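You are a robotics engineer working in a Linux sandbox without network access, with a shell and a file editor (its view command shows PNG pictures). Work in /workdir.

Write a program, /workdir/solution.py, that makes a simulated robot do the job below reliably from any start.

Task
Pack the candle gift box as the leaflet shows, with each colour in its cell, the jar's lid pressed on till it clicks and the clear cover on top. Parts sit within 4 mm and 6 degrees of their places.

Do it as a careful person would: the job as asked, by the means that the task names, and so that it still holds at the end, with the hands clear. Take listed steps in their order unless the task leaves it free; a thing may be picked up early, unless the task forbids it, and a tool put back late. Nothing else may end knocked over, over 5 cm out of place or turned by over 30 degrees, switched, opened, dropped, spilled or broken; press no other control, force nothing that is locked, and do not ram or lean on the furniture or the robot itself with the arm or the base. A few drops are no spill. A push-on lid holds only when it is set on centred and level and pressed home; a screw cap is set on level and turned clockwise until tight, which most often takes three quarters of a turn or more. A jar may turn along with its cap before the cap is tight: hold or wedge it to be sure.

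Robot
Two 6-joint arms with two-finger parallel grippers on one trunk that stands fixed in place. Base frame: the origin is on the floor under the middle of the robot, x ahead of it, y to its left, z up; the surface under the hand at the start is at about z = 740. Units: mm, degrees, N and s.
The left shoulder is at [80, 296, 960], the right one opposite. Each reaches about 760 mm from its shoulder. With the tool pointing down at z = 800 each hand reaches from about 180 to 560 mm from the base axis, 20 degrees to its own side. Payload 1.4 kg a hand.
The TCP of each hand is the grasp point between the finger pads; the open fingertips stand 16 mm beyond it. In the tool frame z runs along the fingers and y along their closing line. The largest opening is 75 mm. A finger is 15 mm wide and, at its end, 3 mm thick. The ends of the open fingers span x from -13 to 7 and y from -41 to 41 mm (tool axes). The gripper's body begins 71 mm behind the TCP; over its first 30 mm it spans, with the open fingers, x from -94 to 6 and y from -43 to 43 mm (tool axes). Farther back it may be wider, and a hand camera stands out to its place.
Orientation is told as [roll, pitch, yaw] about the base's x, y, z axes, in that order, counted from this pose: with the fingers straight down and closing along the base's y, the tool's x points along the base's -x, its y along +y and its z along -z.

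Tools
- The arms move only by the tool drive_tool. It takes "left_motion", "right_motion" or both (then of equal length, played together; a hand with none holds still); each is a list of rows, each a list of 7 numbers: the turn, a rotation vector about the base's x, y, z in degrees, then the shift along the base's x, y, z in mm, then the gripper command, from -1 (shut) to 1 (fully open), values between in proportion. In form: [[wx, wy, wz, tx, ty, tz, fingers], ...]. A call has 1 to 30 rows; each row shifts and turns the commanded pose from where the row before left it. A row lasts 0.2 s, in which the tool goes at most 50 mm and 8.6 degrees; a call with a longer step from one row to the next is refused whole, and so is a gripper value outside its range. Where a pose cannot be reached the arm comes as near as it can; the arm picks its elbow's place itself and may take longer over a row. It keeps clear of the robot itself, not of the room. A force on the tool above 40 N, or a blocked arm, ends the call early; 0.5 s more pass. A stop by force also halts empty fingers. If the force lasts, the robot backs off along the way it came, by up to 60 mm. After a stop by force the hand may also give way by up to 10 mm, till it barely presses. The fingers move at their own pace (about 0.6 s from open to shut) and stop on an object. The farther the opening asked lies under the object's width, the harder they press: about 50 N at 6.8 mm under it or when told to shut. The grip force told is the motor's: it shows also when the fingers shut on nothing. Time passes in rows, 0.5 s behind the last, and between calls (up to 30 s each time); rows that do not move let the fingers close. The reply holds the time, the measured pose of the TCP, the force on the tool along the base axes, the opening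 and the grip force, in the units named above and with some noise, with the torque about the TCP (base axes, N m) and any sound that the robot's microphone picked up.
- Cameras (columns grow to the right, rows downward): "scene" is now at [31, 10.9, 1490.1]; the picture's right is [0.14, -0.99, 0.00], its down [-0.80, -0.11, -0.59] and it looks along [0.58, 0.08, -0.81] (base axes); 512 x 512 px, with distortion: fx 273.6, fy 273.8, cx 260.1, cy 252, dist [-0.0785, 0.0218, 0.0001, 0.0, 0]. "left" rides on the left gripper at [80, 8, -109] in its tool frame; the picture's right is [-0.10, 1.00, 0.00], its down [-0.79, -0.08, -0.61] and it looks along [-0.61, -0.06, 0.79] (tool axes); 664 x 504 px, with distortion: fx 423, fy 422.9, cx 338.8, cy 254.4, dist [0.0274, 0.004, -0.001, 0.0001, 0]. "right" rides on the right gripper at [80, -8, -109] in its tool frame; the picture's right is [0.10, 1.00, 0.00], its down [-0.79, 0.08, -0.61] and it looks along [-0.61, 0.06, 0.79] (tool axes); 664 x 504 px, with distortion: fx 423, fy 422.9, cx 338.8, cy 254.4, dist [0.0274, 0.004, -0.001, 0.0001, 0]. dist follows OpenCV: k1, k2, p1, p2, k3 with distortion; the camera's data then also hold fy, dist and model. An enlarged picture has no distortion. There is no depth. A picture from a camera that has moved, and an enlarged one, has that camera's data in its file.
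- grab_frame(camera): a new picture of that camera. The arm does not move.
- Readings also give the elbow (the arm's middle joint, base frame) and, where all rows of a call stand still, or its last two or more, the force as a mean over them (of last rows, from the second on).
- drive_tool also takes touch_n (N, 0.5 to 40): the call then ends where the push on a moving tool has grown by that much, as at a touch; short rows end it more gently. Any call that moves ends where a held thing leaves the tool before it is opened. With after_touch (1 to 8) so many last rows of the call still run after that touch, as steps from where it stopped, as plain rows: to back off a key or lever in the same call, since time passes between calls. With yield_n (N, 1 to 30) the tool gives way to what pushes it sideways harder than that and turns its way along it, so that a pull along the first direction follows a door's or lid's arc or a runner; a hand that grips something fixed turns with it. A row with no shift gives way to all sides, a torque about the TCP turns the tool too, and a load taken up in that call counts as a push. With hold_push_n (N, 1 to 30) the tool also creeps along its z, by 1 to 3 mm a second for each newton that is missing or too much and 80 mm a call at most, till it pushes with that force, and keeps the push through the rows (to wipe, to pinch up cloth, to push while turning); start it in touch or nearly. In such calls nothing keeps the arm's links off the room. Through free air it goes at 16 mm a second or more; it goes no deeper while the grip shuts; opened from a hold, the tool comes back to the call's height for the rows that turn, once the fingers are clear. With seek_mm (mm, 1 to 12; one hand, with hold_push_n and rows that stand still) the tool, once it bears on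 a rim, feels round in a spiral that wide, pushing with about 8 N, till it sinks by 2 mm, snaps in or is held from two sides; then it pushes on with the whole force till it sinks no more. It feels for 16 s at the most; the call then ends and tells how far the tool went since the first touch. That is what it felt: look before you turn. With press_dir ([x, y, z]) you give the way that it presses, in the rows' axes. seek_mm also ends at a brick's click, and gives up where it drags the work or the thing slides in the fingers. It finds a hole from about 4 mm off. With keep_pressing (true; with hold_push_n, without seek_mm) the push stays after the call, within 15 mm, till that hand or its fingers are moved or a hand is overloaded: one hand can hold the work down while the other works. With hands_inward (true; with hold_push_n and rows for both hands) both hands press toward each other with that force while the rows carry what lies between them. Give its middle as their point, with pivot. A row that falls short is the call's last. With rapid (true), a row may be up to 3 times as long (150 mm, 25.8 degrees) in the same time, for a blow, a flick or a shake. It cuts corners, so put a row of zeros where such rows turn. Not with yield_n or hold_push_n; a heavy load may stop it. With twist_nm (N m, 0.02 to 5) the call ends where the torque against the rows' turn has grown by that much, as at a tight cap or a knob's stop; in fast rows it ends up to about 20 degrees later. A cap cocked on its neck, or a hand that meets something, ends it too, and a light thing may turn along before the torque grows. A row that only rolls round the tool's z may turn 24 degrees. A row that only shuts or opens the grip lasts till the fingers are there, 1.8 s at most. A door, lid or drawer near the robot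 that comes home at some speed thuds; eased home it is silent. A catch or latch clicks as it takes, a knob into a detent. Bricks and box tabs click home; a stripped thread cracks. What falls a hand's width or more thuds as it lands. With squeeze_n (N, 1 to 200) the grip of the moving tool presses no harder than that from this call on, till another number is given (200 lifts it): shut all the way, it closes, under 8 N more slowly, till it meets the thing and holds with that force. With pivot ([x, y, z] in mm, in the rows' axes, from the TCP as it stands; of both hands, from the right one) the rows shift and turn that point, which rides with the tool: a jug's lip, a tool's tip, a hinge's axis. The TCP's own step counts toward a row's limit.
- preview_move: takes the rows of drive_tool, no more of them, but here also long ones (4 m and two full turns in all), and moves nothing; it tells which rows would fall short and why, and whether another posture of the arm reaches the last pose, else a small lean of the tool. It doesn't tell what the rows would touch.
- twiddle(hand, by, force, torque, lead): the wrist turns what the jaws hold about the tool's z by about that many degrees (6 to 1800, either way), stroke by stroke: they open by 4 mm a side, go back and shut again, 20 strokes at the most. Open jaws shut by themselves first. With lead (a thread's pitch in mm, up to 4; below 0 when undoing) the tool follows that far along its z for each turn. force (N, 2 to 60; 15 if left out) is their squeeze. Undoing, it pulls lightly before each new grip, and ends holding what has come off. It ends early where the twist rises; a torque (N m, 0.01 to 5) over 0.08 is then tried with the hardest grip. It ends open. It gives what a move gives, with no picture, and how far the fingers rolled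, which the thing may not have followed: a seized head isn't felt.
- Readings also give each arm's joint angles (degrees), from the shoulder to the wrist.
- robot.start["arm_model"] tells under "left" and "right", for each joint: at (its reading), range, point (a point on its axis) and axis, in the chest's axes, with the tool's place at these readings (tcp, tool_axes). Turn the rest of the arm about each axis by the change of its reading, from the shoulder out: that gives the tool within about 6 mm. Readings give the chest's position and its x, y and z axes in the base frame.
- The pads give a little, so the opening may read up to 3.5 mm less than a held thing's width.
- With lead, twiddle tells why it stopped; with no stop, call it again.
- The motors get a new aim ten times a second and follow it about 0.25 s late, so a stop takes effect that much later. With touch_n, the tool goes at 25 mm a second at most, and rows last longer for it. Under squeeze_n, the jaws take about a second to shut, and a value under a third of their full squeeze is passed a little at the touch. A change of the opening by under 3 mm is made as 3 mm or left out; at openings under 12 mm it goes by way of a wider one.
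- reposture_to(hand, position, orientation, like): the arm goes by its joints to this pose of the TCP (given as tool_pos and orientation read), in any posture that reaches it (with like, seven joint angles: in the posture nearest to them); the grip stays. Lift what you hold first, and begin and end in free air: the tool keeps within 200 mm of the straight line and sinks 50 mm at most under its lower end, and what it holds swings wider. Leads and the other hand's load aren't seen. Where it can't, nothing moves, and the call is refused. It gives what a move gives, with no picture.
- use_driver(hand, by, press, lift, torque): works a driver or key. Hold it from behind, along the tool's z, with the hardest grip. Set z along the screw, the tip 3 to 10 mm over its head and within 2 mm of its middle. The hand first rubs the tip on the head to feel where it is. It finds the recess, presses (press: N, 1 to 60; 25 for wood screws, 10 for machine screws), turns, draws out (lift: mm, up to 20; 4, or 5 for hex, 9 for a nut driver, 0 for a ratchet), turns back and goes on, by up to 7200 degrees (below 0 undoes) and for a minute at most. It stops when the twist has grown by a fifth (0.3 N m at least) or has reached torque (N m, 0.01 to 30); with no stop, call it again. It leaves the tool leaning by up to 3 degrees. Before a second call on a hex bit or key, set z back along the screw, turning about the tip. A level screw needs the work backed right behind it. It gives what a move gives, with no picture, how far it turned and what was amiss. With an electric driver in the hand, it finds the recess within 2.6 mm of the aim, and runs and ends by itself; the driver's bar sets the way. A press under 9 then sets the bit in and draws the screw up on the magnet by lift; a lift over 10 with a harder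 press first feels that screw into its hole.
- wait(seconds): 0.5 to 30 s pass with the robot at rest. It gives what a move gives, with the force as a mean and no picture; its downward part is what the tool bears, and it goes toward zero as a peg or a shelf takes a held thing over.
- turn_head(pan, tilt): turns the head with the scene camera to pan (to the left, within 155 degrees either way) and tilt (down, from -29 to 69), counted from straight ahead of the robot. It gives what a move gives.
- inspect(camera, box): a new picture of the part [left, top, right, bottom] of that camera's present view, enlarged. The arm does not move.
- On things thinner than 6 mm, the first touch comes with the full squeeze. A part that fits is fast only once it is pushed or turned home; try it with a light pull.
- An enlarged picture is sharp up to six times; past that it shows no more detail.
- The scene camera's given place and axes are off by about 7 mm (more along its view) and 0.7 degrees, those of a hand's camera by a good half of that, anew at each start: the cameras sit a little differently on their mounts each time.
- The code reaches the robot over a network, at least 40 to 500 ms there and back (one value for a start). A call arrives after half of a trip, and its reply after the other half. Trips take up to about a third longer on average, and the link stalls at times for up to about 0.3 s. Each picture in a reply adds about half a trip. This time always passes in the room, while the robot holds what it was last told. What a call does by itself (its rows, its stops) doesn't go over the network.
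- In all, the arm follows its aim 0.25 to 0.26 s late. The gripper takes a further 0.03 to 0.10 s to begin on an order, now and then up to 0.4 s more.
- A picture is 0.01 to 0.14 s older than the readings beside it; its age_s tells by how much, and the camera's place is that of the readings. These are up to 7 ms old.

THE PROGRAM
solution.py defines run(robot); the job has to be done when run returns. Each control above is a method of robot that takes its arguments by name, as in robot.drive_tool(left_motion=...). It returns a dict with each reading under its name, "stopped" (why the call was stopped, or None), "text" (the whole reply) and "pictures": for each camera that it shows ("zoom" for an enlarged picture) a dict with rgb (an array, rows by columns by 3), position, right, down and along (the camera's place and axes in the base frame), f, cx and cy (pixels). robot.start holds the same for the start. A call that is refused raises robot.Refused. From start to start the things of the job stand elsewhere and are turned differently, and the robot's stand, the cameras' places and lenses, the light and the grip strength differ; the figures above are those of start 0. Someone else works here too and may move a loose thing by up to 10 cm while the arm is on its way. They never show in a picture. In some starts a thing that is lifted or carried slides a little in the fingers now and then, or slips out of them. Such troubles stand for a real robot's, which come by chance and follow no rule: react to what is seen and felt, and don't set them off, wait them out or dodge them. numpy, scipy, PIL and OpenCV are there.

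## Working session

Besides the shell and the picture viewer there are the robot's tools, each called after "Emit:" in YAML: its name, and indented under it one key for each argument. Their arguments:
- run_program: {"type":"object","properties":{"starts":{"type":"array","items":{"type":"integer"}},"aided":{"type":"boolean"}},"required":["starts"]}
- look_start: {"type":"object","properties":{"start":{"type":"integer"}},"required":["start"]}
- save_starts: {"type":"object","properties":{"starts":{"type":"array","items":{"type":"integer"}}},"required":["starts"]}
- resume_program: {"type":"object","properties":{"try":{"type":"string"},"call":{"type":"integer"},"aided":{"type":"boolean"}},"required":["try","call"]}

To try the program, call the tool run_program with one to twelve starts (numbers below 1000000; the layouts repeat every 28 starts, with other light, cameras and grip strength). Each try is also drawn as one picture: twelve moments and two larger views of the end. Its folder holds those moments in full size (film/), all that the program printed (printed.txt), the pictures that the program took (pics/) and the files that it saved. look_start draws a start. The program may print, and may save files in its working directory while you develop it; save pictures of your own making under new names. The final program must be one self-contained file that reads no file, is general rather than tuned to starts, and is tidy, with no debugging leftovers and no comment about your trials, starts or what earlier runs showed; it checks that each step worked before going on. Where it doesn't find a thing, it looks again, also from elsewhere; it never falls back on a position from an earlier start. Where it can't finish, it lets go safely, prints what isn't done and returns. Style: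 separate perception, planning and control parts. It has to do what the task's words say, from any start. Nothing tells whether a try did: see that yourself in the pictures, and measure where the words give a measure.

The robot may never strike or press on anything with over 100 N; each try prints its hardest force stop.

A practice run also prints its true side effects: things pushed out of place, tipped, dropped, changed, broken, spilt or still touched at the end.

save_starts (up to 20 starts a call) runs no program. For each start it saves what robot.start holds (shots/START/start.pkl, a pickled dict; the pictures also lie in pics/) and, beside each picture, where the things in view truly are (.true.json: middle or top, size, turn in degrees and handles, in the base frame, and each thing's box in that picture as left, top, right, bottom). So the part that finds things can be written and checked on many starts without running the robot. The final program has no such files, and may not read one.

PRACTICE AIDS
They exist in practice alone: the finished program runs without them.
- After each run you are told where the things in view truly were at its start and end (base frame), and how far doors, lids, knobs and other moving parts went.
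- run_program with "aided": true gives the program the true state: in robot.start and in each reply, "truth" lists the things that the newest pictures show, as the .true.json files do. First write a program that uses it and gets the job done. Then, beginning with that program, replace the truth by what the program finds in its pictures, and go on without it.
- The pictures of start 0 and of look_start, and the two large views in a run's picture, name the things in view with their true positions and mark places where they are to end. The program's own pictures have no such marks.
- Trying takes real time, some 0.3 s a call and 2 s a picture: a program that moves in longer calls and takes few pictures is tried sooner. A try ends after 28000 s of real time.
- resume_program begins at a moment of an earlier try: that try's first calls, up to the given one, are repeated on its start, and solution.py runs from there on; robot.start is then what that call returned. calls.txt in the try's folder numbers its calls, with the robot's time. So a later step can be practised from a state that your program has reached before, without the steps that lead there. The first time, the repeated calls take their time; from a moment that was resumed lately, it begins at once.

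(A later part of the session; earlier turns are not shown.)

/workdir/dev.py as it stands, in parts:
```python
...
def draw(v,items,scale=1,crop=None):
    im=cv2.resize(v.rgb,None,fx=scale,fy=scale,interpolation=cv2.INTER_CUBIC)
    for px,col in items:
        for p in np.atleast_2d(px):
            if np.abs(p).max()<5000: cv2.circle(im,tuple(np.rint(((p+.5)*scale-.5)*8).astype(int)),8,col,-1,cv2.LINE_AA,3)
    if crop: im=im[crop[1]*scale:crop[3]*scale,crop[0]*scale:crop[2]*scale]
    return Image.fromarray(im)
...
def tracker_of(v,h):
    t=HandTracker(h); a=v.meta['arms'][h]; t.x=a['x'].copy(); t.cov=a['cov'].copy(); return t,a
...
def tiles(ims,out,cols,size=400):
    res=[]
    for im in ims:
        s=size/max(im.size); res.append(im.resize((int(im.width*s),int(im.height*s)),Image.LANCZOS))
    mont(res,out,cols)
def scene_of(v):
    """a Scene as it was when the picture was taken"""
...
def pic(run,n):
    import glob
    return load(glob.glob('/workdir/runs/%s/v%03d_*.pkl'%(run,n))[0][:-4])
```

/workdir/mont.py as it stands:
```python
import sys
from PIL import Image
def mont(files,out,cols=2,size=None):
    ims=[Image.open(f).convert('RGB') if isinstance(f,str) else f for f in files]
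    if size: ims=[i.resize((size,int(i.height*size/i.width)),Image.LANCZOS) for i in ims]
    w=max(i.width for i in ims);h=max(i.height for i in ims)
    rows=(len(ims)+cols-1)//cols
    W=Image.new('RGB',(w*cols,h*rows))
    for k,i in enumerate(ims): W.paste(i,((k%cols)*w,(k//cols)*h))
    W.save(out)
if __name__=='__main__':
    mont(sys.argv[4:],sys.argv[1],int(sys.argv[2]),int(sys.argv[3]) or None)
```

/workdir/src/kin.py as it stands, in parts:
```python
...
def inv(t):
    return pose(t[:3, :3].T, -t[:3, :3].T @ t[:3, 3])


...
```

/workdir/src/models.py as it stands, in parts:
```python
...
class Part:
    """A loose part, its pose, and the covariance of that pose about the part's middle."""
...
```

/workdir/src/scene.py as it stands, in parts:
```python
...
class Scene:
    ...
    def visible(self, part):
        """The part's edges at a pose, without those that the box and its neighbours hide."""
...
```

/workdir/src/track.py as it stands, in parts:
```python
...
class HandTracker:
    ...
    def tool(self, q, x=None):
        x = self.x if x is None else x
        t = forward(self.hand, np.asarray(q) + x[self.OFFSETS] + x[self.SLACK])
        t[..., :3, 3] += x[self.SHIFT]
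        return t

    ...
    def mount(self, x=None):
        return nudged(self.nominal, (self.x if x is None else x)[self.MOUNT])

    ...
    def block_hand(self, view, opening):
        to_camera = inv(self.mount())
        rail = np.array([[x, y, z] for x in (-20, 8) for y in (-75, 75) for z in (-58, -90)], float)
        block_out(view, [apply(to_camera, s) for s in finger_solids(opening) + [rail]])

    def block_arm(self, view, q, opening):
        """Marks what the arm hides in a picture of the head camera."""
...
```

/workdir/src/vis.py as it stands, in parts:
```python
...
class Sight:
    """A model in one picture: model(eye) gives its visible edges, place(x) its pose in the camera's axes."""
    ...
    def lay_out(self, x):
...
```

```bash
cd /workdir; p(){ sed -n $2p runs/021_start$1/log.txt | grep -v -E "^        step|TEXT" | cut -c1-175; echo; }; p 7 140,225; python3 - <<'E'
import sys; sys.path.insert(0,'/workdir')
from dev import *
import os
fs=sorted(f for f in os.listdir('runs/021_start7') if f.endswith('png') and ('long' in f))
print(fs[:14])
E
```

```text
   lower 35 4.1 [ 0.02 -0.25  0.06  0.49  0.56  5.27] [ 0.7  0.  -1.1]
      settle 1 [ 0.02 -0.25  0.05  0.58 -0.2   0.28]
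   lower 34 0.0 [0.17 0.11 0.06 0.23 0.82 0.66] [-3.7  1.  -1.2]
   lower 28 0.0 [ 0.9   0.4   0.09 -1.68  3.2  -4.39] [-4.6  2.7 -1.7]
   lower 28 4.4 [ 0.94  0.12  0.12 -0.27  2.85 -3.51] [1.  0.  1.3]
   lower 28 7.9 [ 1.14  0.05  0.08 -0.16  3.17 -2.24] [-3.4  2.   1.8]
   box v035 score 280 share 0.73 [ 0.01 -0.25  0.14]
   learn v034 True blur 5.1 score 350 share 0.68 surprise 2.0 [-0.06 -0.06  0.09  0.4   0.94  0.59]
   load v034 v035 score 175 share 0.88 surprise 0.7 [ 0.07 -0.28  0.12  0.1   0.   -0.06]
   ends -1 33.516565678682596
      settle 3 [ 0.64  0.41  0.07 -1.04  0.69 -1.68]
   lower 17 0.0 [ 0.11 -0.15  0.02  0.93 -0.47 -0.77] [ 1.8 -0.5 -0.6]
   lower -1.5 0.0 [ 0.08 -0.19  0.03  0.37  0.32 -3.55] [-4.4  2.2  0.9]
   lower -1.5 3.6 [ 0.15 -0.1   0.08  0.38  0.5  -2.22] [-3.5  0.9  1.8]
   box v037 score 271 share 0.78 [ 0.07  0.08 -0.21]
   learn v036 True blur 3.9 score 330 share 0.62 surprise 2.4 [ 0.02  0.03  0.16  0.19  0.93 -0.22]
   load v036 v037 score 130 share 0.66 surprise 0.2 [-0.03  0.04  0.04 -0.26 -0.02  0.21]
   ends -1 0.39144441477038894
   rise [ 0.01  0.02 -0.01  0.92 -0.15 36.43]
   travel left lack -8.2 39
   box v038 score 438 share 0.79 [-0.    0.02  0.03]
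SURVEY 15 box [547.28 -27.21] 0.87
      short divider [-30.37   0.22   5.06] tilt 0.2 yaw 90.0 share 0.78
LEG 223 long divider left cost 22 [543.81 136.83 765.72] -> [547.72 -56.2  754.  ] [ 0.42  0.   -0.91]
   travel left lack -5.7 28
   learn v041 True blur 5.3 score 511 share 0.72 surprise 1.7 [-0.05  0.04 -0.15 -0.5  -0.48  0.61]
   sight v041 long divider score 129 share 0.88 surprise 0.1 [-0.05 -0.04 -0.07 -0.49 -0.07  0.42]
      settle 0 [-0.03  0.09 -0.08 -0.63 -0.42 -1.03]
   learn v042 True blur 4.6 score 344 share 0.67 surprise 0.1 [ 0.    0.    0.02  0.09 -0.02  0.19]
   sight v042 long divider score 118 share 0.77 surprise 0.3 [-0.04  0.04  0.01  0.73 -0.01  0.1 ]
      settle 0 [-0.16  0.1  -0.06 -0.07 -0.73 -0.59]
   gripped 2.0 [-0.09  0.11 -0.04 -0.27 -0.72 -0.68]
   rise [ 0.04  0.31  0.15 -0.1   1.21 48.01]
   travel left lack -1.0 32
   box v044 score 124 share 0.73 [-0.04 -0.16 -0.1 ]
   learn v043 True blur 5.6 score 544 share 0.67 surprise 4.3 [ 0.2   0.2  -0.33 -1.52 -0.   -0.95]
   load v043 v044 score 20 share 0.66 surprise 0.1 [-0.   -0.05  0.03 -0.31  0.05 -0.03]
      settle 2 [-1.16  1.07 -0.28 -0.48 -0.04  2.35]
   box v046 score 98 share 0.67 [-0.09  0.03 -0.15]
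   learn v045 True blur 5.4 score 442 share 0.57 surprise 2.5 [ 0.18  0.12 -0.08  0.27  0.7  -1.24]
   load v045 v046 score 20 share 0.46 surprise 0.2 [-0.    0.13  0.02  0.08  0.04 -0.14]
      settle 1 [-0.12  0.01 -0.2  -0.43 -0.44  1.54]
   lower 38 0.0 [ 0.11  0.14  0.01  0.28 -0.4  -0.08] [-1.8  1.7 -1.2]
      settle 0 [ 0.11  0.14  0.01  0.28 -0.4  -0.08]
   lower 37 0.0 [-0.04  0.13 -0.12 -2.31 -1.43  2.76] [ 3.5 -3.7 -0.1]
   lower 19 0.0 [ 0.21  0.38 -0.01 -1.73  0.31 -3.27] [-4.3  3.8 -0.9]
   lower 19 3.3 [ 0.29  0.47  0.03 -1.28  0.68  1.19] [ 0.2 -0.4 -0.7]
   box v048 score 97 share 0.69 [ 0.   -0.56  0.  ]
   learn v047 True blur 5.4 score 346 share 0.52 surprise 1.7 [ 0.19 -0.04 -0.02 -0.15  0.31 -1.05]
   load v047 v048 score 12 share 0.41 surprise 0.0 [ 0.   -0.01  0.02 -0.04  0.05  0.03]
   ends -1 17.720832973408704
      settle 0 [ 0.09  0.5   0.07 -0.42  0.11  0.81]
   lower 8 0.0 [ 0.17  0.52  0.01 -0.54  0.72 -7.34] [-2.5  2.5  0.7]
   lower 8 7.3 [ 0.    0.01 -0.12 -0.81 -0.67  4.31] [-4.9  5.2 -1. ]
   lower -1.5 0.0 [ 0.07  0.18 -0.1  -1.12 -0.78 -2.65] [-4.   3.9  0. ]
   box v050 score 86 share 0.65 [ 0.01 -0.27 -0.04]
   learn v049 True blur 3.1 score 299 share 0.51 surprise 4.6 [-0.05 -0.02 -0.11 -0.69 -0.75 -0.17]
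   load v049 v050 score 5 share 0.15 surprise 0.0 [ 0.01 -0.02  0.02  0.01  0.04  0.04]
TROUBLE the long divider cannot be made out in the hand
   rise [-0.02  0.09  0.12  0.02  0.71 70.01]
   travel left lack -12.0 40
   box v051 score 430 share 0.78 [ 0.05  0.08 -0.4 ]
SURVEY 14 box [546.41 -27.9 ] 0.80
      long divider [ -0.51 131.54  -0.44] tilt 0.5 yaw -0.1 share 0.94
      jar [-164.61 -129.2    -0.01] tilt 0.2 yaw -0.7 share 0.89
      orange tulip [  24.78 -331.57   -0.  ] tilt 0.1 yaw 13.7 share 0.64
      orange tulip [-201.85 -225.59   -9.  ] tilt 0.1 yaw 40.8 share 0.67
      green tulip [  12.59 -412.72   -0.02] tilt 0.1 yaw 56.6 share 0.69
      green tulip [-127.12 -213.21   -0.03] tilt 0.1 yaw 15.0 share 0.67
      blue tulip [ -94.39 -294.36   -0.02] tilt 0.1 yaw 2.1 share 0.74
      blue tulip [-149.68  -10.29    0.  ] tilt 0.3 yaw 8.0 share 0.68
      pink tulip [-132.44 -372.14   -0.02] tilt 0.1 yaw -2.3 share 0.80
      pink tulip [ -25.17 -230.47   -0.01] tilt 0.1 yaw -6.0 share 0.77
      lid [  98.23 -355.36    0.03] tilt 0.1 yaw -1.0 share 0.81
   travel left lack -1.0 41
   box v055 score 122 share 0.71 [-0.02 -0.14 -0.07]
   learn v054 True blur 5.5 score 538 share 0.67 surprise 2.2 [ 0.14  0.21 -0.24 -0.94  0.2  -0.67]
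   load v054 v055 score 17 share 0.58 surprise 0.0 [ 0.01  0.    0.   -0.    0.02  0.01]

['v041_l_long_pick.png', 'v042_l_long_pick.png', 'v043_l_long_place.png', 'v044_sz_long_place.png', 'v045_l_long_place.png', 'v046_sz_long_place.png', 'v047_l_long_place.png', 'v048_sz_long_place.png', 'v049_l_long_place.png', 'v050_sz_long_place.png', 'v054_l_long_again.png', 'v055_sz_long_again.png', 'v056_l_long_again.png', 'v057_sz_long_again.png']
```

```bash
cd /workdir; cat > /tmp/k1.py <<'E'
import sys; sys.path.insert(0,'/workdir')
from dev import *
from close import *
run=sys.argv[1]; ims=[]
for n in map(int,sys.argv[2:]):
    c,f=pic(run,n),pic(run,n+1); h=c.meta['cam']
    t,a=tracker_of(pic(run,n+2),h); a0=c.meta['arms'][h]; q=a0['q']
    sc=scene_of(f); kind,col,held=a0['load']; tool=t.tool(q)
    t.block_hand(c,a0['opening']); t.block_arm(f,q,a0['opening'])
    part=Part(kind,tool@held,col)
    for v,model,pl in ((c,part.edges,inv(t.mount())@held),(f,sc.visible(part)(tool@held),inv(f.camera)@tool@held)):
        s=Sight(v,model,lambda x:pl); px=s.lay_out(None)[1]
        v.rgb=v.rgb.copy(); v.rgb[v.blocked]=v.rgb[v.blocked]*0.6+np.array([0,0,90])
        ims.append(draw(v,[(px,(0,255,255))],2))
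    for tr in f.meta['truth']:
        if kind in tr['name'] or 'gift box' in tr['name']: print(n,{k:v for k,v in tr.items() if k in('centre','yaw','tilt')})
tiles(ims,'/tmp/m.png',2,700)
E
python3 /tmp/k1.py 021_start7 43 49
```

```text
43 {'centre': [530.0, -66.0, 816.0], 'yaw': -1.0, 'tilt': 180}
43 {'centre': [533.0, 96.0, 766.0], 'yaw': 0.0, 'tilt': 180}
43 {'centre': [535.0, -35.0, 768.0], 'yaw': -90.0, 'tilt': 0}
49 {'centre': [533.0, -65.0, 772.0], 'yaw': 0.0, 'tilt': 179}
49 {'centre': [533.0, 96.0, 766.0], 'yaw': 0.0, 'tilt': 180}
49 {'centre': [498.0, -10.0, 751.0], 'yaw': -90.0, 'tilt': 0}
```

View /tmp/m.png

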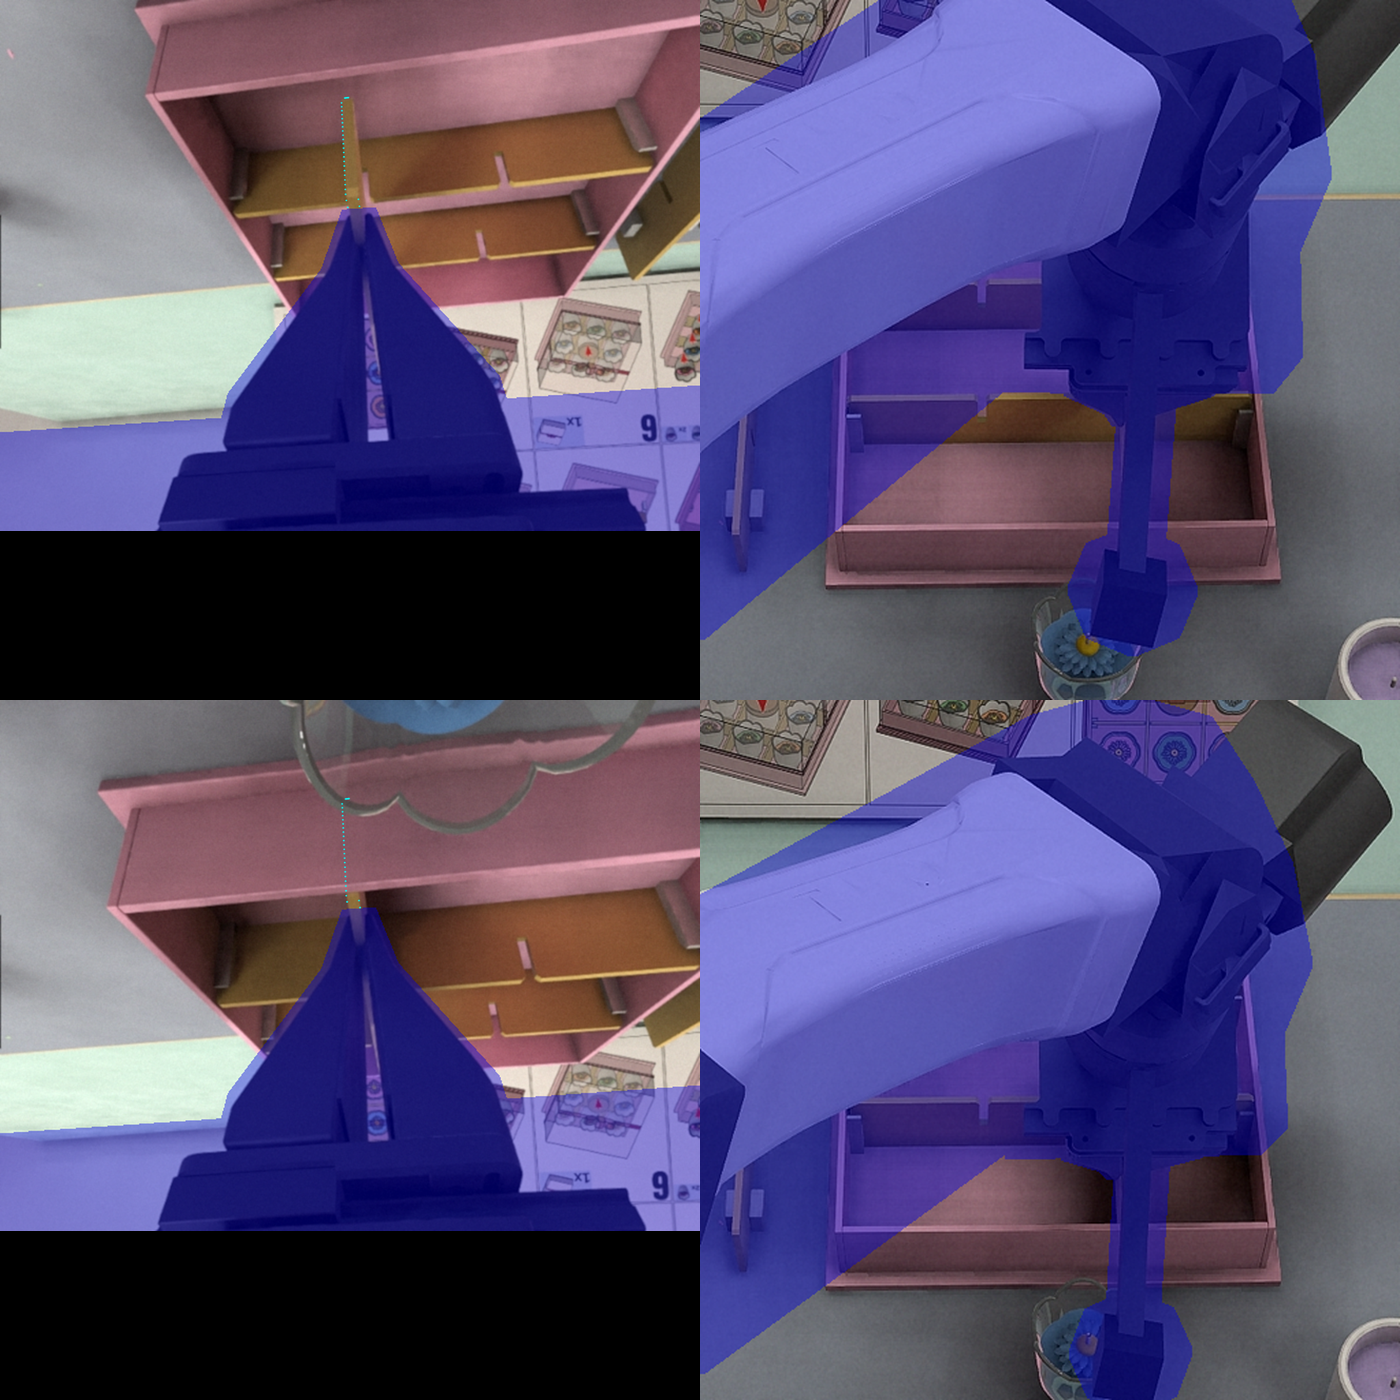

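```bash
cd /workdir; grep -n -E "^   box|TROUBLE|LEG|lower" runs/021_start7/log.txt | awk -F: '$1>225' | awk '/box/{ s=$0; sub(/.*\[/,"",s); sub(/\]/,"",s); split(s,a," "); if (a[1]^2+a[2]^2+a[3]^2<2) next} {print}' | cut -c1-140 | awk -F: '$1>380' | head -50; echo; grep -n -E "^   box|TROUBLE|LEG" runs/021_start12/log.txt | awk '/box/{ s=$0; sub(/.*\[/,"",s); sub(/\]/,"",s); split(s,a," "); if (a[1]^2+a[2]^2+a[3]^2<1.5) next} {print}' | cut -c1-130 | head -30
```

```text
381:TROUBLE the long divider cannot be made out in the hand
410:   lower 38 0.0 [-0.33 -0.3   0.11  1.64 -1.42  4.47] [-2.   1.6 -0.9]
414:   lower 37 0.0 [-0.23  0.09 -0.13 -1.69 -1.24  3.97] [-1.5  0.4  0.4]
415:   lower 19 0.0 [-0.1   0.07 -0.14  0.03 -1.29  0.53] [ 1.3 -1.7 -0.4]
423:   lower 8 0.0 [-0.06 -0.15 -0.11 -0.83  0.93  0.93] [ 1.3 -0.6 -0.2]
424:   lower -1.5 0.0 [ 0.33  0.4  -0.11 -1.21  1.15 -7.1 ] [-4.2  4.  -0.5]
425:   lower -1.5 7.1 [-0.11  0.86 -0.18 -2.49  0.47 -5.43] [ 1.8 -1.8  3.1]
426:   lower -1.5 12.5 [-0.02  0.95 -0.15 -2.96  0.67 -5.02] [ 2.1 -3.1  6.2]
427:   box v102 score 85 share 0.67 [ 0.23  2.18 -0.92]
430:TROUBLE the long divider cannot be made out in the hand
433:   box v103 score 434 share 0.78 [ 0.02  1.97 -1.05]
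463:   lower 38 0.0 [-0.1  -0.17 -0.1   0.53 -1.35  0.88] [-1.2  1.6 -0.8]
465:   lower 37 0.0 [-0.37 -0.01 -0.14 -1.25 -1.55  4.92] [ 4.5 -3.4  0.2]
466:   lower 19 0.0 [ 0.1   0.3  -0.1  -1.67  0.89 -5.84] [-5.9  5.1 -0.1]
467:   lower 19 5.8 [ 0.05  0.2  -0.14 -1.7  -0.35  3.95] [-4.8  4.6 -0.4]
476:   lower 8 0.0 [ -0.39  -0.97   0.25   2.95  -1.56 -13.18] [-1.2 -0.3  5.5]
477:   lower 8 13.2 [-0.42  0.21 -0.14 -1.41 -1.59 -9.61] [-0.3 -0.9  8.5]
478:   lower 8 16.0 [-0.37  0.41  0.01 -2.22 -1.3  -9.42] [-2.7  1.2  8.8]
487:   lower 8 0.0 [ -1.32   1.07  -0.04  -0.97  -0.54 -20.76] [-2.4 -0.2  7.2]
488:   lower 8 17.7 [ -0.96   1.63  -0.28  -3.17   0.01 -18.47] [-5.8  4.1 12.8]
489:   box v115 score 170 share 0.78 [-0.19  3.91 -1.78]
497:   lower 8 0.0 [ -1.11  -0.65   0.67   3.76   0.36 -13.41] [-5.   3.   7.8]
498:   lower 8 13.4 [ -0.4    1.     0.15  -1.82   2.43 -13.82] [-7.4  7.   9.7]
499:   lower 8 18.6 [ -0.4    1.49  -0.01  -2.86   2.68 -13.97] [-5.7  5.  10.5]
500:TROUBLE the long divider does not go into its place
503:   box v116 score 436 share 0.79 [-0.88  5.81 -1.96]
530:   lower -2 0.0 [  0.3    2.43  -0.66  -9.1    0.95 -20.35] [-4.1  1.4  7.8]
531:   lower -2 13.4 [  0.42   3.19  -0.81 -11.62   1.1  -19.85] [-8.8  3.7 15.2]
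537:LEG 62 long divider right cost 25 [544.16 102.89 766.31] -> [565.86 -67.51 754.  ] [ 0.51  0.01 -0.86]
566:   lower 38 0.0 [ 0.22  0.25  0.09 -1.26  0.21 -2.71] [ 0.7 -0.7  0.2]
568:   lower 37 0.0 [-0.01 -0.01  0.21 -0.57  0.4   0.8 ] [1.3 0.  0.2]
569:   lower 19 0.0 [ 0.29  0.48  0.1  -0.65  0.68 -2.39] [-2.3 -1.6 -0.6]
578:   lower 8 0.0 [ 0.1   0.07  0.06  1.09  0.02 -1.39] [-2.9 -1.   0.4]
579:   lower -1.5 0.0 [-0.2   0.67  0.24 -2.05  0.42 -8.6 ] [-1.5 -0.9  2.5]
580:   lower -1.5 8.6 [-0.21  1.37  0.18 -4.47 -1.56 -4.48] [-4.7 -2.3  4.1]
581:   lower -1.5 12.8 [-0.21  1.44  0.08 -4.64 -2.16 -4.35] [-2.7 -1.1  6.4]
582:   box v134 score 269 share 0.72 [0.62 5.59 0.15]
585:TROUBLE the long divider cannot be made out in the hand
612:   lower 38 0.0 [-0.04  0.32 -0.08 -0.7  -0.14 -1.47] [-0.2  0.2  0. ]
614:   lower 37 0.0 [ 0.22  0.02  0.03 -1.21  2.    2.68] [ 0.3  0.1 -0.4]
615:   lower 19 0.0 [ 0.17  0.49  0.17 -0.67  0.79 -1.23] [-1.8 -1.5  0. ]
623:   lower 8 0.0 [ 0.01 -0.04  0.06  0.31  0.48 -0.31] [ 0.5 -0.5 -0.1]
624:   lower -1.5 0.0 [ 0.25  0.43  0.05 -1.15 -0.27 -6.62] [-2.2 -0.8  2.1]
625:   lower -1.5 6.6 [-0.14  1.09  0.08 -3.36 -2.08 -4.8 ] [-2.8 -1.3  2.8]
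626:   lower -1.5 11.4 [-0.13  1.25  0.18 -4.36 -1.28 -3.96] [-5.4 -3.4  4.4]
627:   box v145 score 273 share 0.75 [ 0.61  4.73 -0.28]
630:TROUBLE the long divider cannot be made out in the hand
646:TROUBLE the long divider cannot be made out in the hand
656:   lower -2 0.0 [-0.19  0.89  0.29 -3.02 -0.58 -6.65] [3.1 4.4 2.1]
657:   lower -2 6.6 [-0.03  1.31  0.24 -3.88 -0.66 -5.01] [-1.1 -0.8  2.2]

40:LEG 39 short divider left cost 47 [526.8  161.08 766.53] -> [558.68 -36.12 754.  ] [ 0.76  0.   -0.65]
73:   box v022 score 340 share 0.73 [ 0.44 -0.39  1.57]
102:LEG 134 short divider left cost 17 [526.82 194.01 766.46] -> [496.2  -35.13 754.  ] [ 0.51  0.   -0.86]
158:LEG 196 long divider left cost 24 [526.44 128.21 765.55] -> [526.63 -63.16 754.  ] [ 0.42  0.   -0.91]
204:   box v050 score 70 share 0.67 [ 0.42  0.9  -1.18]
214:   box v052 score 119 share 0.73 [ 1.03  2.34 -2.19]
224:   box v054 score 114 share 0.77 [ 1.37  3.67 -3.23]
234:TROUBLE the long divider does not go into its place
237:   box v055 score 431 share 0.83 [ 1.23  3.6  -2.74]
298:LEG 370 long divider left cost 14 [526.93  94.84 765.89] -> [534.77 -15.12 754.  ] [ 0.51  0.   -0.86]
343:LEG 61 jar right cost 15 [ 504.29 -262.59  773.03] -> [536.73 -44.02 754.  ] [ 0.42  0.07 -0.91]
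371:LEG 475 lid right cost 19 [ 550.02 -402.62  757.03] -> [537.5  -43.51 796.  ] [ 0.42 -0.08 -0.91]
413:LEG 531 orange tulip right cost 24 [ 374.26 -340.9   776.01] -> [594.2   18.67 754.  ] [ 0.68 -0.08 -0.73]
445:LEG 584 green tulip right cost 20 [ 390.74 -423.97  775.98] -> [598.68 -39.16 754.  ] [ 0.48 -0.36 -0.8 ]
484:LEG 642 pink tulip right cost 16 [ 494.52 -183.48  776.02] -> [603.11 -96.98 754.  ] [ 0.46  0.22 -0.86]
514:LEG 430 blue tulip left cost 13 [ 374.18 -102.01  775.98] -> [532.39  13.91 754.  ] [ 0.41 -0.32 -0.86]
545:LEG 687 blue tulip right cost 71 [ 703.1  -369.44  757.28] -> [ 393.69 -125.85  763.79] [ 0.69 -0.02 -0.73]
566:LEG 787 blue tulip right cost 48 [381.18 -95.56 767.89] -> [380.72 -72.22 749.  ] [ 0.29 -0.59 -0.76]
587:LEG 835 blue tulip right cost 12 [384.75 -70.73 776.  ] -> [ 541.31 -101.69  754.  ] [ 0.3   0.07 -0.95]
615:LEG 880 pink tulip right cost 8 [ 363.48 -186.79  776.01] -> [470.6    9.21 754.  ] [ 0.28  0.13 -0.95]
625:TROUBLE the right hand was stopped: stopped in row 8 (right hand): the held thing left the tool; the commanded pose is now the
626:TROUBLE the pink tulip slipped out
631:LEG 906 pink tulip right cost 8 [ 367.06 -190.45  776.  ] -> [470.59   9.21 754.  ] [ 0.27  0.15 -0.95]
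658:LEG 948 green tulip right cost 8 [ 450.38 -334.54  775.98] -> [475.05 -48.62 754.  ] [ 0.31 -0.04 -0.95]
667:TROUBLE the right hand was stopped: stopped in row 7 (right hand): the held thing left the tool; the commanded pose is now the
668:TROUBLE the green tulip slipped out
673:LEG 973 green tulip right cost 8 [ 451.77 -333.19  776.  ] -> [475.05 -48.62 754.  ] [ 0.31 -0.02 -0.95]
702:LEG 1018 orange tulip right cost 8 [ 349.94 -265.81  776.  ] -> [ 479.51 -106.45  754.  ] [ 0.18  0.   -0.98]
731:LEG 737 cover left cost 32 [433.18 352.01 784.99] -> [536.91 -43.86 753.  ] [ 0.72 -0.39 -0.57]
734:TROUBLE the cover is not where it was
```

```bash
cd /workdir; p(){ sed -n $2p runs/021_start$1/log.txt | grep -v -E "TEXT" | cut -c1-150; echo; }; p 12 186,234; python3 /tmp/k1.py 021_start12 47 49
```

```text
        step [-0.29  0.    0.    0.   -0.34 -0.24] [-0.43 -0.   -0.01 -0.03 -0.25 -0.04] [-0.35  0.43 -0.31  1.59  2.72  0.07]
        step [ 0.13  0.    0.    0.11 -0.11 -0.2 ] [ 0.12 -0.   -0.01  0.01  0.02 -0.21] [-0.16  0.28 -1.1  -2.34 -1.76  0.16]
        step [ 0.    0.    0.    0.12 -0.15  0.  ] [-0.08 -0.04  0.04  0.17 -0.02  0.02] [-0.33  0.3  -0.35 -1.16 -0.16  0.09]
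        step [ 0.07  0.    0.   -0.08 -0.17  0.  ] [-0.03  0.01 -0.05  0.05 -0.08 -0.01] [-0.46  0.14 -0.58 -0.93 -2.21  0.26]
        step [ 0.09  0.    0.   -0.07 -0.1   0.  ] [ 0.02 -0.01  0.02 -0.03 -0.05  0.  ] [-0.43  0.06 -0.53 -1.01 -2.18  0.3 ]
        step [ 0.07  0.    0.    0.   -0.06  0.  ] [ 0.03 -0.    0.    0.01  0.01  0.02] [-0.36  0.05 -0.39 -0.69 -1.5   0.3 ]
        step [ 0.04  0.    0.   -0.06 -0.07  0.  ] [-0.02  0.   -0.   -0.   -0.   -0.01] [-0.36  0.05 -0.36 -0.36 -1.14  0.29]
      settle 8 [-0.29  0.04 -0.13 -0.32 -0.79  0.58]
   lower 38 0.0 [ 0.22  0.17 -0.01 -1.05  1.89 -3.49] [ 2.  -1.9 -0.2]
   lower 38 3.5 [ 0.51  0.46 -0.07 -2.21  1.98 -1.49] [ 1.3 -1.3  0.4]
        step [0.   0.   0.   0.69 0.   0.  ] [-0.02 -0.02 -0.02  0.05 -0.01 -0.01] [ 0.34  0.31 -0.08 -1.38  1.24 -0.5 ]
        step [0.   0.   0.   0.68 0.   0.  ] [ 0.01  0.04 -0.05  0.07  0.08  0.03] [ 0.33  0.3  -0.1  -1.44  1.1  -0.56]
        step [0.   0.   0.   0.65 0.   0.  ] [ 0.04 -0.03  0.04 -0.01 -0.02 -0.03] [ 0.29  0.31 -0.17 -1.44  0.97 -0.54]
      settle 3 [ 0.42  0.44 -0.06 -1.9   1.86 -1.61]
   lower 37 0.0 [ 0.47  0.61 -0.26 -3.07  1.21 -2.81] [ 1.2 -1.3 -1. ]
   lower 19 0.0 [  0.41   1.64  -0.7   -6.65   0.23 -11.83] [-0.8  0.2  1.3]
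   lower 19 11.8 [ 0.58  2.47 -0.6  -8.92  1.81 -9.92] [-2.7  3.4  3. ]
   lower 19 15.9 [  0.57   2.96  -0.81 -11.09   1.82  -8.55] [-5.4  4.6  3. ]
   box v050 score 70 share 0.67 [ 0.42  0.9  -1.18]
   learn v049 True blur 5.5 score 351 share 0.48 surprise 2.2 [ 0.17  0.02 -0.19 -0.9   0.01 -0.16]
   load v049 v050 score 8 share 0.34 surprise 0.3 [-0.    2.13 -0.   -4.77 -0.01 -2.58]
   ends -1 31.122657779014787
        step [ 0.43  0.67  0.    1.13 -0.17  0.4 ] [ 0.31  0.07 -0.28  0.3   0.37  0.2 ] [ 0.37  0.67 -0.61 -4.57  1.62 -3.28]
        step [ 0.13  0.71  0.    1.14 -0.53  0.21] [-0.01  0.01 -0.02  0.04  0.05  0.01] [ 0.25  0.82 -0.7  -3.98  4.82 -3.63]
        step [ 0.14  0.71  0.    1.12 -0.58  0.2 ] [ 0.02  0.01  0.   -0.01  0.03  0.02] [ 0.22  0.83 -0.81 -4.04  4.22 -3.63]
      settle 3 [  0.25   1.01  -0.33  -7.18   2.2  -10.81]
   lower 8 0.0 [  0.48   2.73  -0.86 -10.09   1.44 -19.05] [-1.6  0.5  2.7]
   lower 8 16.2 [  0.98   4.    -1.14 -13.88   3.06 -16.58] [-1.8  0.9  6.2]
   box v052 score 119 share 0.73 [ 1.03  2.34 -2.19]
   learn v051 True blur 4.5 score 326 share 0.51 surprise 1.9 [ 0.13 -0.09 -0.05 -0.14  0.1  -0.21]
   load v051 v052 score 22 share 0.49 surprise 0.1 [ 0.06 -0.11  0.07 -0.03 -0.02 -0.02]
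   ends -1 31.528932558909712
        step [ 0.    0.39 -2.57  5.84 -1.96  1.45] [ 0.04 -0.08 -2.63  4.96 -0.91  1.28] [ 0.68  3.5   0.09 -6.12  2.04 -1.61]
        step [-0.05  0.56  0.    0.8  -1.14  0.  ] [-0.05  0.01 -0.02  0.03 -0.13 -0.09] [ 0.53  1.75 -1.15 -3.02  1.15 -3.13]
        step [ 0.    0.56  0.    0.79 -1.02  0.  ] [-0.    0.03 -0.02  0.01  0.03  0.07] [ 0.53  1.67 -0.96 -3.06  0.95 -3.05]
      settle 3 [ 0.65  2.02 -0.45 -5.6   0.38 -9.06]
   lower 8 0.0 [  0.43   2.29  -0.66  -8.53   1.54 -20.02] [ 0.8 -2.2  4.1]
   lower 8 16.3 [  0.97   3.77  -1.   -13.41   4.05 -16.53] [-4.4  3.7  4.2]
   box v054 score 114 share 0.77 [ 1.37  3.67 -3.23]
   learn v053 True blur 4.9 score 319 share 0.50 surprise 0.6 [ 0.07 -0.02 -0.07 -0.26  0.02 -0.25]
   load v053 v054 score 19 share 0.46 surprise 0.0 [-0.01 -0.4  -0.02 -0.17  0.    0.09]
   ends -1 31.5092145336335
        step [-0.05  0.95 -3.52  6.25 -1.82  1.68] [ 0.    0.4  -3.5   5.48 -0.78  1.56] [ 0.7   3.49  0.96 -5.1   1.66 -1.62]
        step [-0.07  0.62  0.    0.58 -1.14  0.  ] [-0.04  0.01 -0.03  0.03 -0.1  -0.04] [ 0.55  1.76 -1.12 -2.62  0.53 -3.15]
        step [-0.03  0.62  0.    0.58 -1.04  0.  ] [ 0.03 -0.01  0.01 -0.01 -0.02 -0.05] [ 0.57  1.69 -1.04 -2.66  0.37 -3.08]
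      settle 3 [ 0.67  2.02 -0.34 -4.58  0.49 -9.23]
   lower 8 0.0 [  0.45   2.19  -0.64  -7.77   1.24 -20.53] [-0.4 -0.8  2.8]
   lower 8 16.4 [  0.79   3.83  -1.03 -12.14   3.41 -16.56] [-3.1  2.2  5.8]
TROUBLE the long divider does not go into its place

47 {'centre': [533.0, -63.0, 818.0], 'yaw': -1.0, 'tilt': 173}
47 {'centre': [533.0, 96.0, 766.0], 'yaw': 0.0, 'tilt': 180}
47 {'centre': [532.0, -33.0, 768.0], 'yaw': -90.0, 'tilt': 0}
49 {'centre': [540.0, -64.0, 798.0], 'yaw': 1.0, 'tilt': 176}
49 {'centre': [533.0, 96.0, 766.0], 'yaw': 0.0, 'tilt': 180}
49 {'centre': [533.0, -34.0, 768.0], 'yaw': -89.0, 'tilt': 0}
```

View /tmp/m.png

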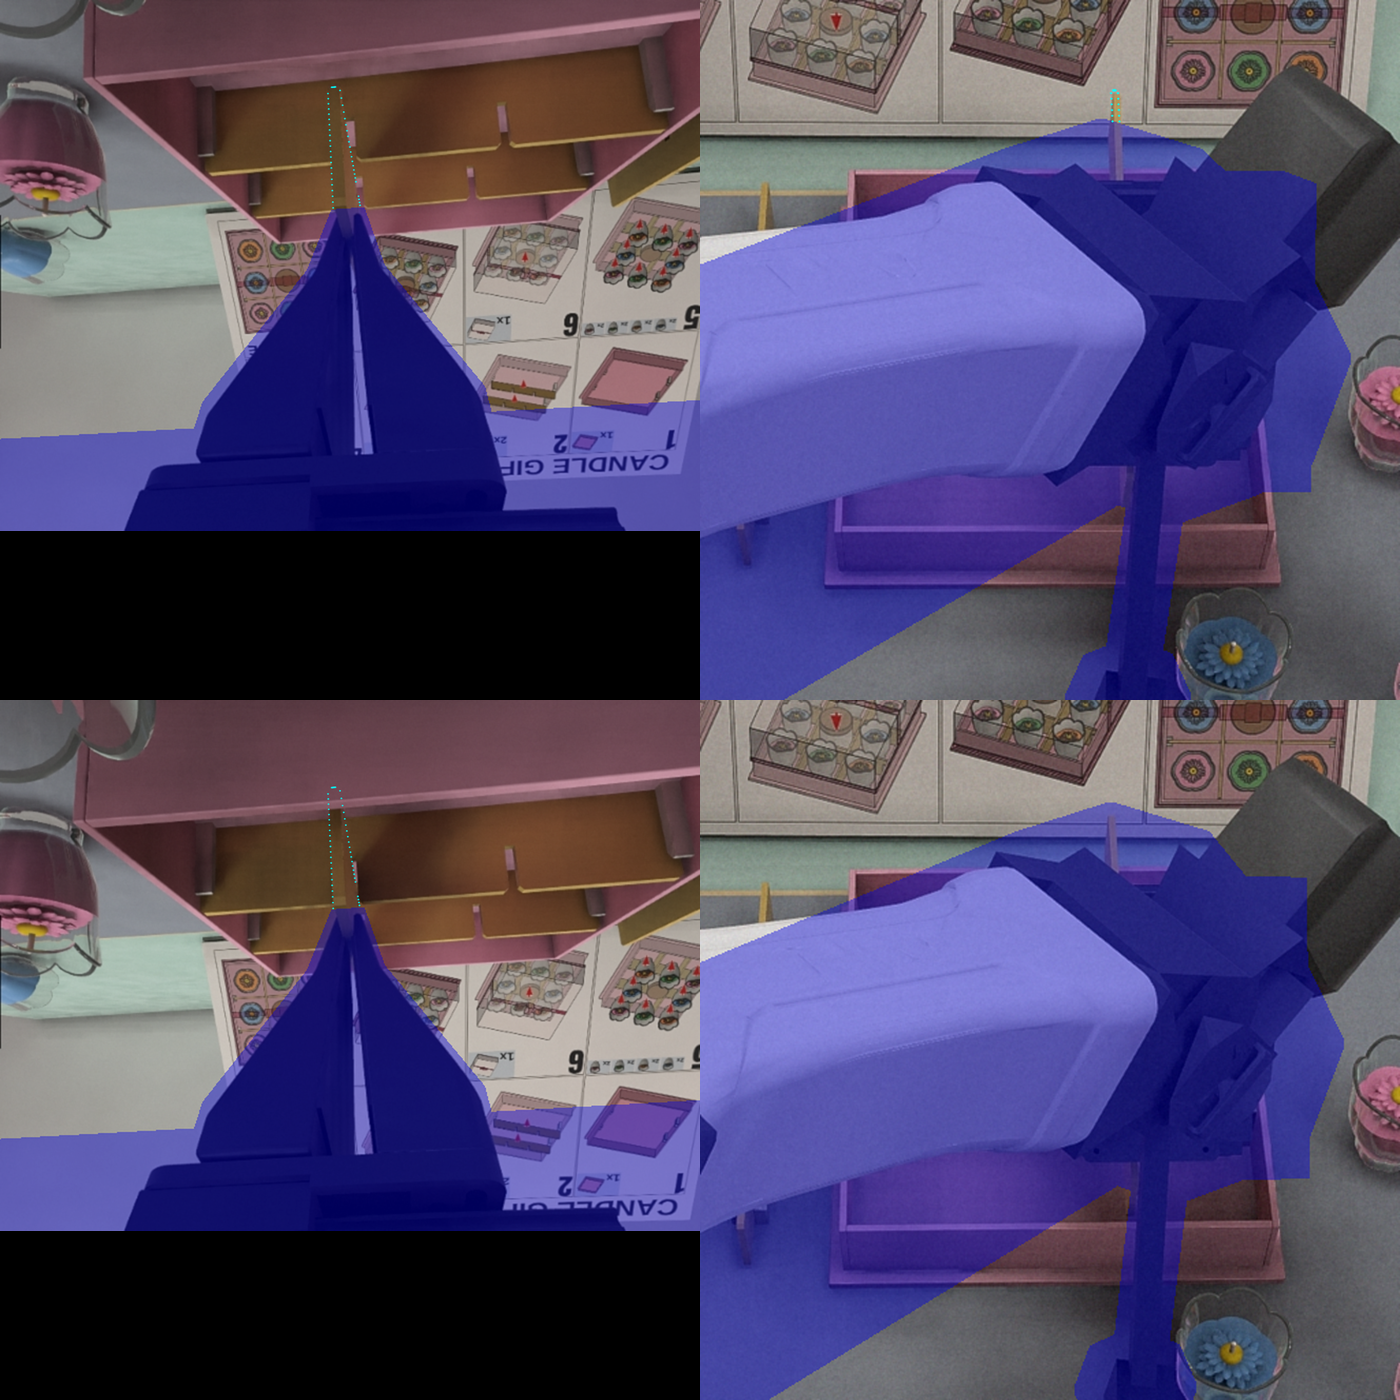

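```bash
cd /workdir; cat /tmp/s1.py; p(){ sed -n $2p runs/021_start$1/log.txt | grep -v -E "TEXT|step" | cut -c1-150; echo; }; p 12 731,735; grep -E "sight.*orange" runs/021_start2/log.txt | cut -c1-120 | head -12;  grep -B2 "not where" runs/021_start1/log.txt runs/021_start11/log.txt runs/021_start16/log.txt | grep sight | cut -c1-150; grep -B9 "cannot be measured" runs/021_start9/log.txt | cut -c1-130
```

```text
import sys; sys.path.insert(0,'/workdir')
from dev import *
from close import *
ims=[]
for a in sys.argv[1:]:
    run,n,kind=a.split(':'); n=int(n); c=pic(run,n); nxt=pic(run,n+1); h=c.meta['cam']
    t,_=tracker_of(nxt,h); a0=c.meta['arms'][h]; c.camera=t.camera(a0['q']); t.block_hand(c,a0['opening'])
    sc=scene_of(nxt); ps=[p for p in sc.parts if p.kind==kind] or [p for p in scene_of(c).parts if p.kind==kind]
    p=min(ps,key=lambda p:norm(p.middle-t.tool(a0['q'])[:3,3]))
    if a0['load']:
        l=Part(a0['load'][0],None); block_out(c,[apply(inv(t.mount())@a0['load'][2],l.corners())],6)
    s=Sight(c,sc.visible(p)(p.pose),lambda x:inv(c.camera)@p.pose,1.6); s.match(None,3)
    px=s.lay_out(None)[1]; m=c.pixels_of(p.middle).astype(int)
    ims.append(draw(c,[(px,(0,255,255)),(s.found,(255,0,0))],2,(max(m[0]-110,0),max(m[1]-110,0),m[0]+110,m[1]+110)))
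    print(n,p.middle,'%.0f'%tilt_of(p.pose),[(tr['centre'],tr['tilt']) for tr in c.meta['truth'] or [] if {'jar':'white jar'}.get(kind,kind) in tr['name'] and norm(np.array(tr['centre'])-p.middle)<40],sc.box[:2,3])
tiles(ims,'/tmp/m.png',4,440)
LEG 737 cover left cost 32 [433.18 352.01 784.99] -> [536.91 -43.86 753.  ] [ 0.72 -0.39 -0.57]
   travel left lack -12.0 31
   sight v175 cover score 11 share 0.94 surprise 0.7 [ 0.13  0.37  0.29 -1.04  1.94 -1.73]
TROUBLE the cover is not where it was
   travel left lack -12.0 31

   sight v089 orange tulip score 46 share 0.33 surprise 6.7 [ 0.03 -0.04 -0.39  0.1  -6.77  4.42]
   sight v093 orange tulip score 40 share 0.28 surprise 6.7 [-0.12  0.04  3.11  0.76 -5.31  4.63]
   sight v097 orange tulip score 43 share 0.30 surprise 7.1 [-0.02  0.01  0.22  1.13 -5.76  4.77]
   sight v101 orange tulip score 43 share 0.30 surprise 8.8 [-0.1  -0.07  1.23  1.2  -4.51  5.59]
   sight v105 orange tulip score 44 share 0.31 surprise 6.5 [ 0.07 -0.02 -0.69  0.5  -6.92  4.26]
   sight v109 orange tulip score 45 share 0.32 surprise 8.7 [-0.17 -0.07  1.18  0.77 -4.33  5.58]
   sight v113 orange tulip score 49 share 0.35 surprise 8.5 [-0.11 -0.03  0.37  0.81 -4.03  5.58]
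   sight v114 orange tulip score 36 share 0.25 surprise 0.8 [-0.01 -0.01 -0.23 -0.97  0.4   0.78]
   sight v169 orange tulip score 39 share 0.31 surprise 4.6 [ -0.45   3.23   1.25 -10.1    0.15   2.08]
   sight v173 orange tulip score 44 share 0.35 surprise 4.3 [ 0.53  2.7   0.36 -9.5   0.54  2.68]
   sight v174 orange tulip score 55 share 0.44 surprise 0.3 [ 0.15  1.4  -0.12 -0.05  0.45  1.81]
   sight v175 orange tulip score 43 share 0.34 surprise 0.3 [-0.34 -1.28  0.06  0.58  0.82  0.04]
runs/021_start1/log.txt-   sight v089 orange tulip score 4 share 0.03 surprise 0.7 [ 0.04 -0.02  0.05 -2.1  -3.31  0.38]
runs/021_start11/log.txt-   sight v103 green tulip score 4 share 0.03 surprise 0.3 [-0.01  0.   -2.69 -1.28  1.49 -0.41]
runs/021_start11/log.txt-   sight v154 green tulip score 35 share 0.32 surprise 1.9 [ 2.48 -1.23  3.07 -6.24 -1.69 -0.19]
runs/021_start16/log.txt-   sight v116 blue tulip score 44 share 0.31 surprise 0.6 [ 0.07 -0.02  0.45 -0.84  1.29  1.46]
runs/021_start16/log.txt-   sight v120 blue tulip score 44 share 0.31 surprise 0.2 [-0.02  0.05  0.14 -0.56  1.48  0.7 ]
LEG 280 lid left cost 35 [275.44 -62.83 760.49] -> [328.36 -60.83 749.  ] [ 0.1  -0.07 -0.99]
   travel left lack -1.0 43
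   sight v074 lid score 47 share 0.44 surprise 1.1 [-4.22 -6.84  0.04  0.93 -0.78 -0.69]
LEG 334 lid left cost 38 [276.38 -63.61 759.81] -> [328.36 -60.83 749.  ] [ 0.22 -0.15 -0.96]
   travel left lack -1.0 12
   sight v075 lid score 47 share 0.44 surprise 0.4 [-0.33 -4.17  0.56  0.86  1.1   0.88]
LEG 338 lid left cost 41 [277.23 -62.52 760.69] -> [328.36 -60.83 749.  ] [ 0.29 -0.15 -0.94]
   travel left lack 0.4 3
   sight v076 lid score 65 share 0.58 surprise 1.5 [ 7.4  -1.82  2.57  0.09 -3.06 -1.13]
TROUBLE the lid cannot be measured
```

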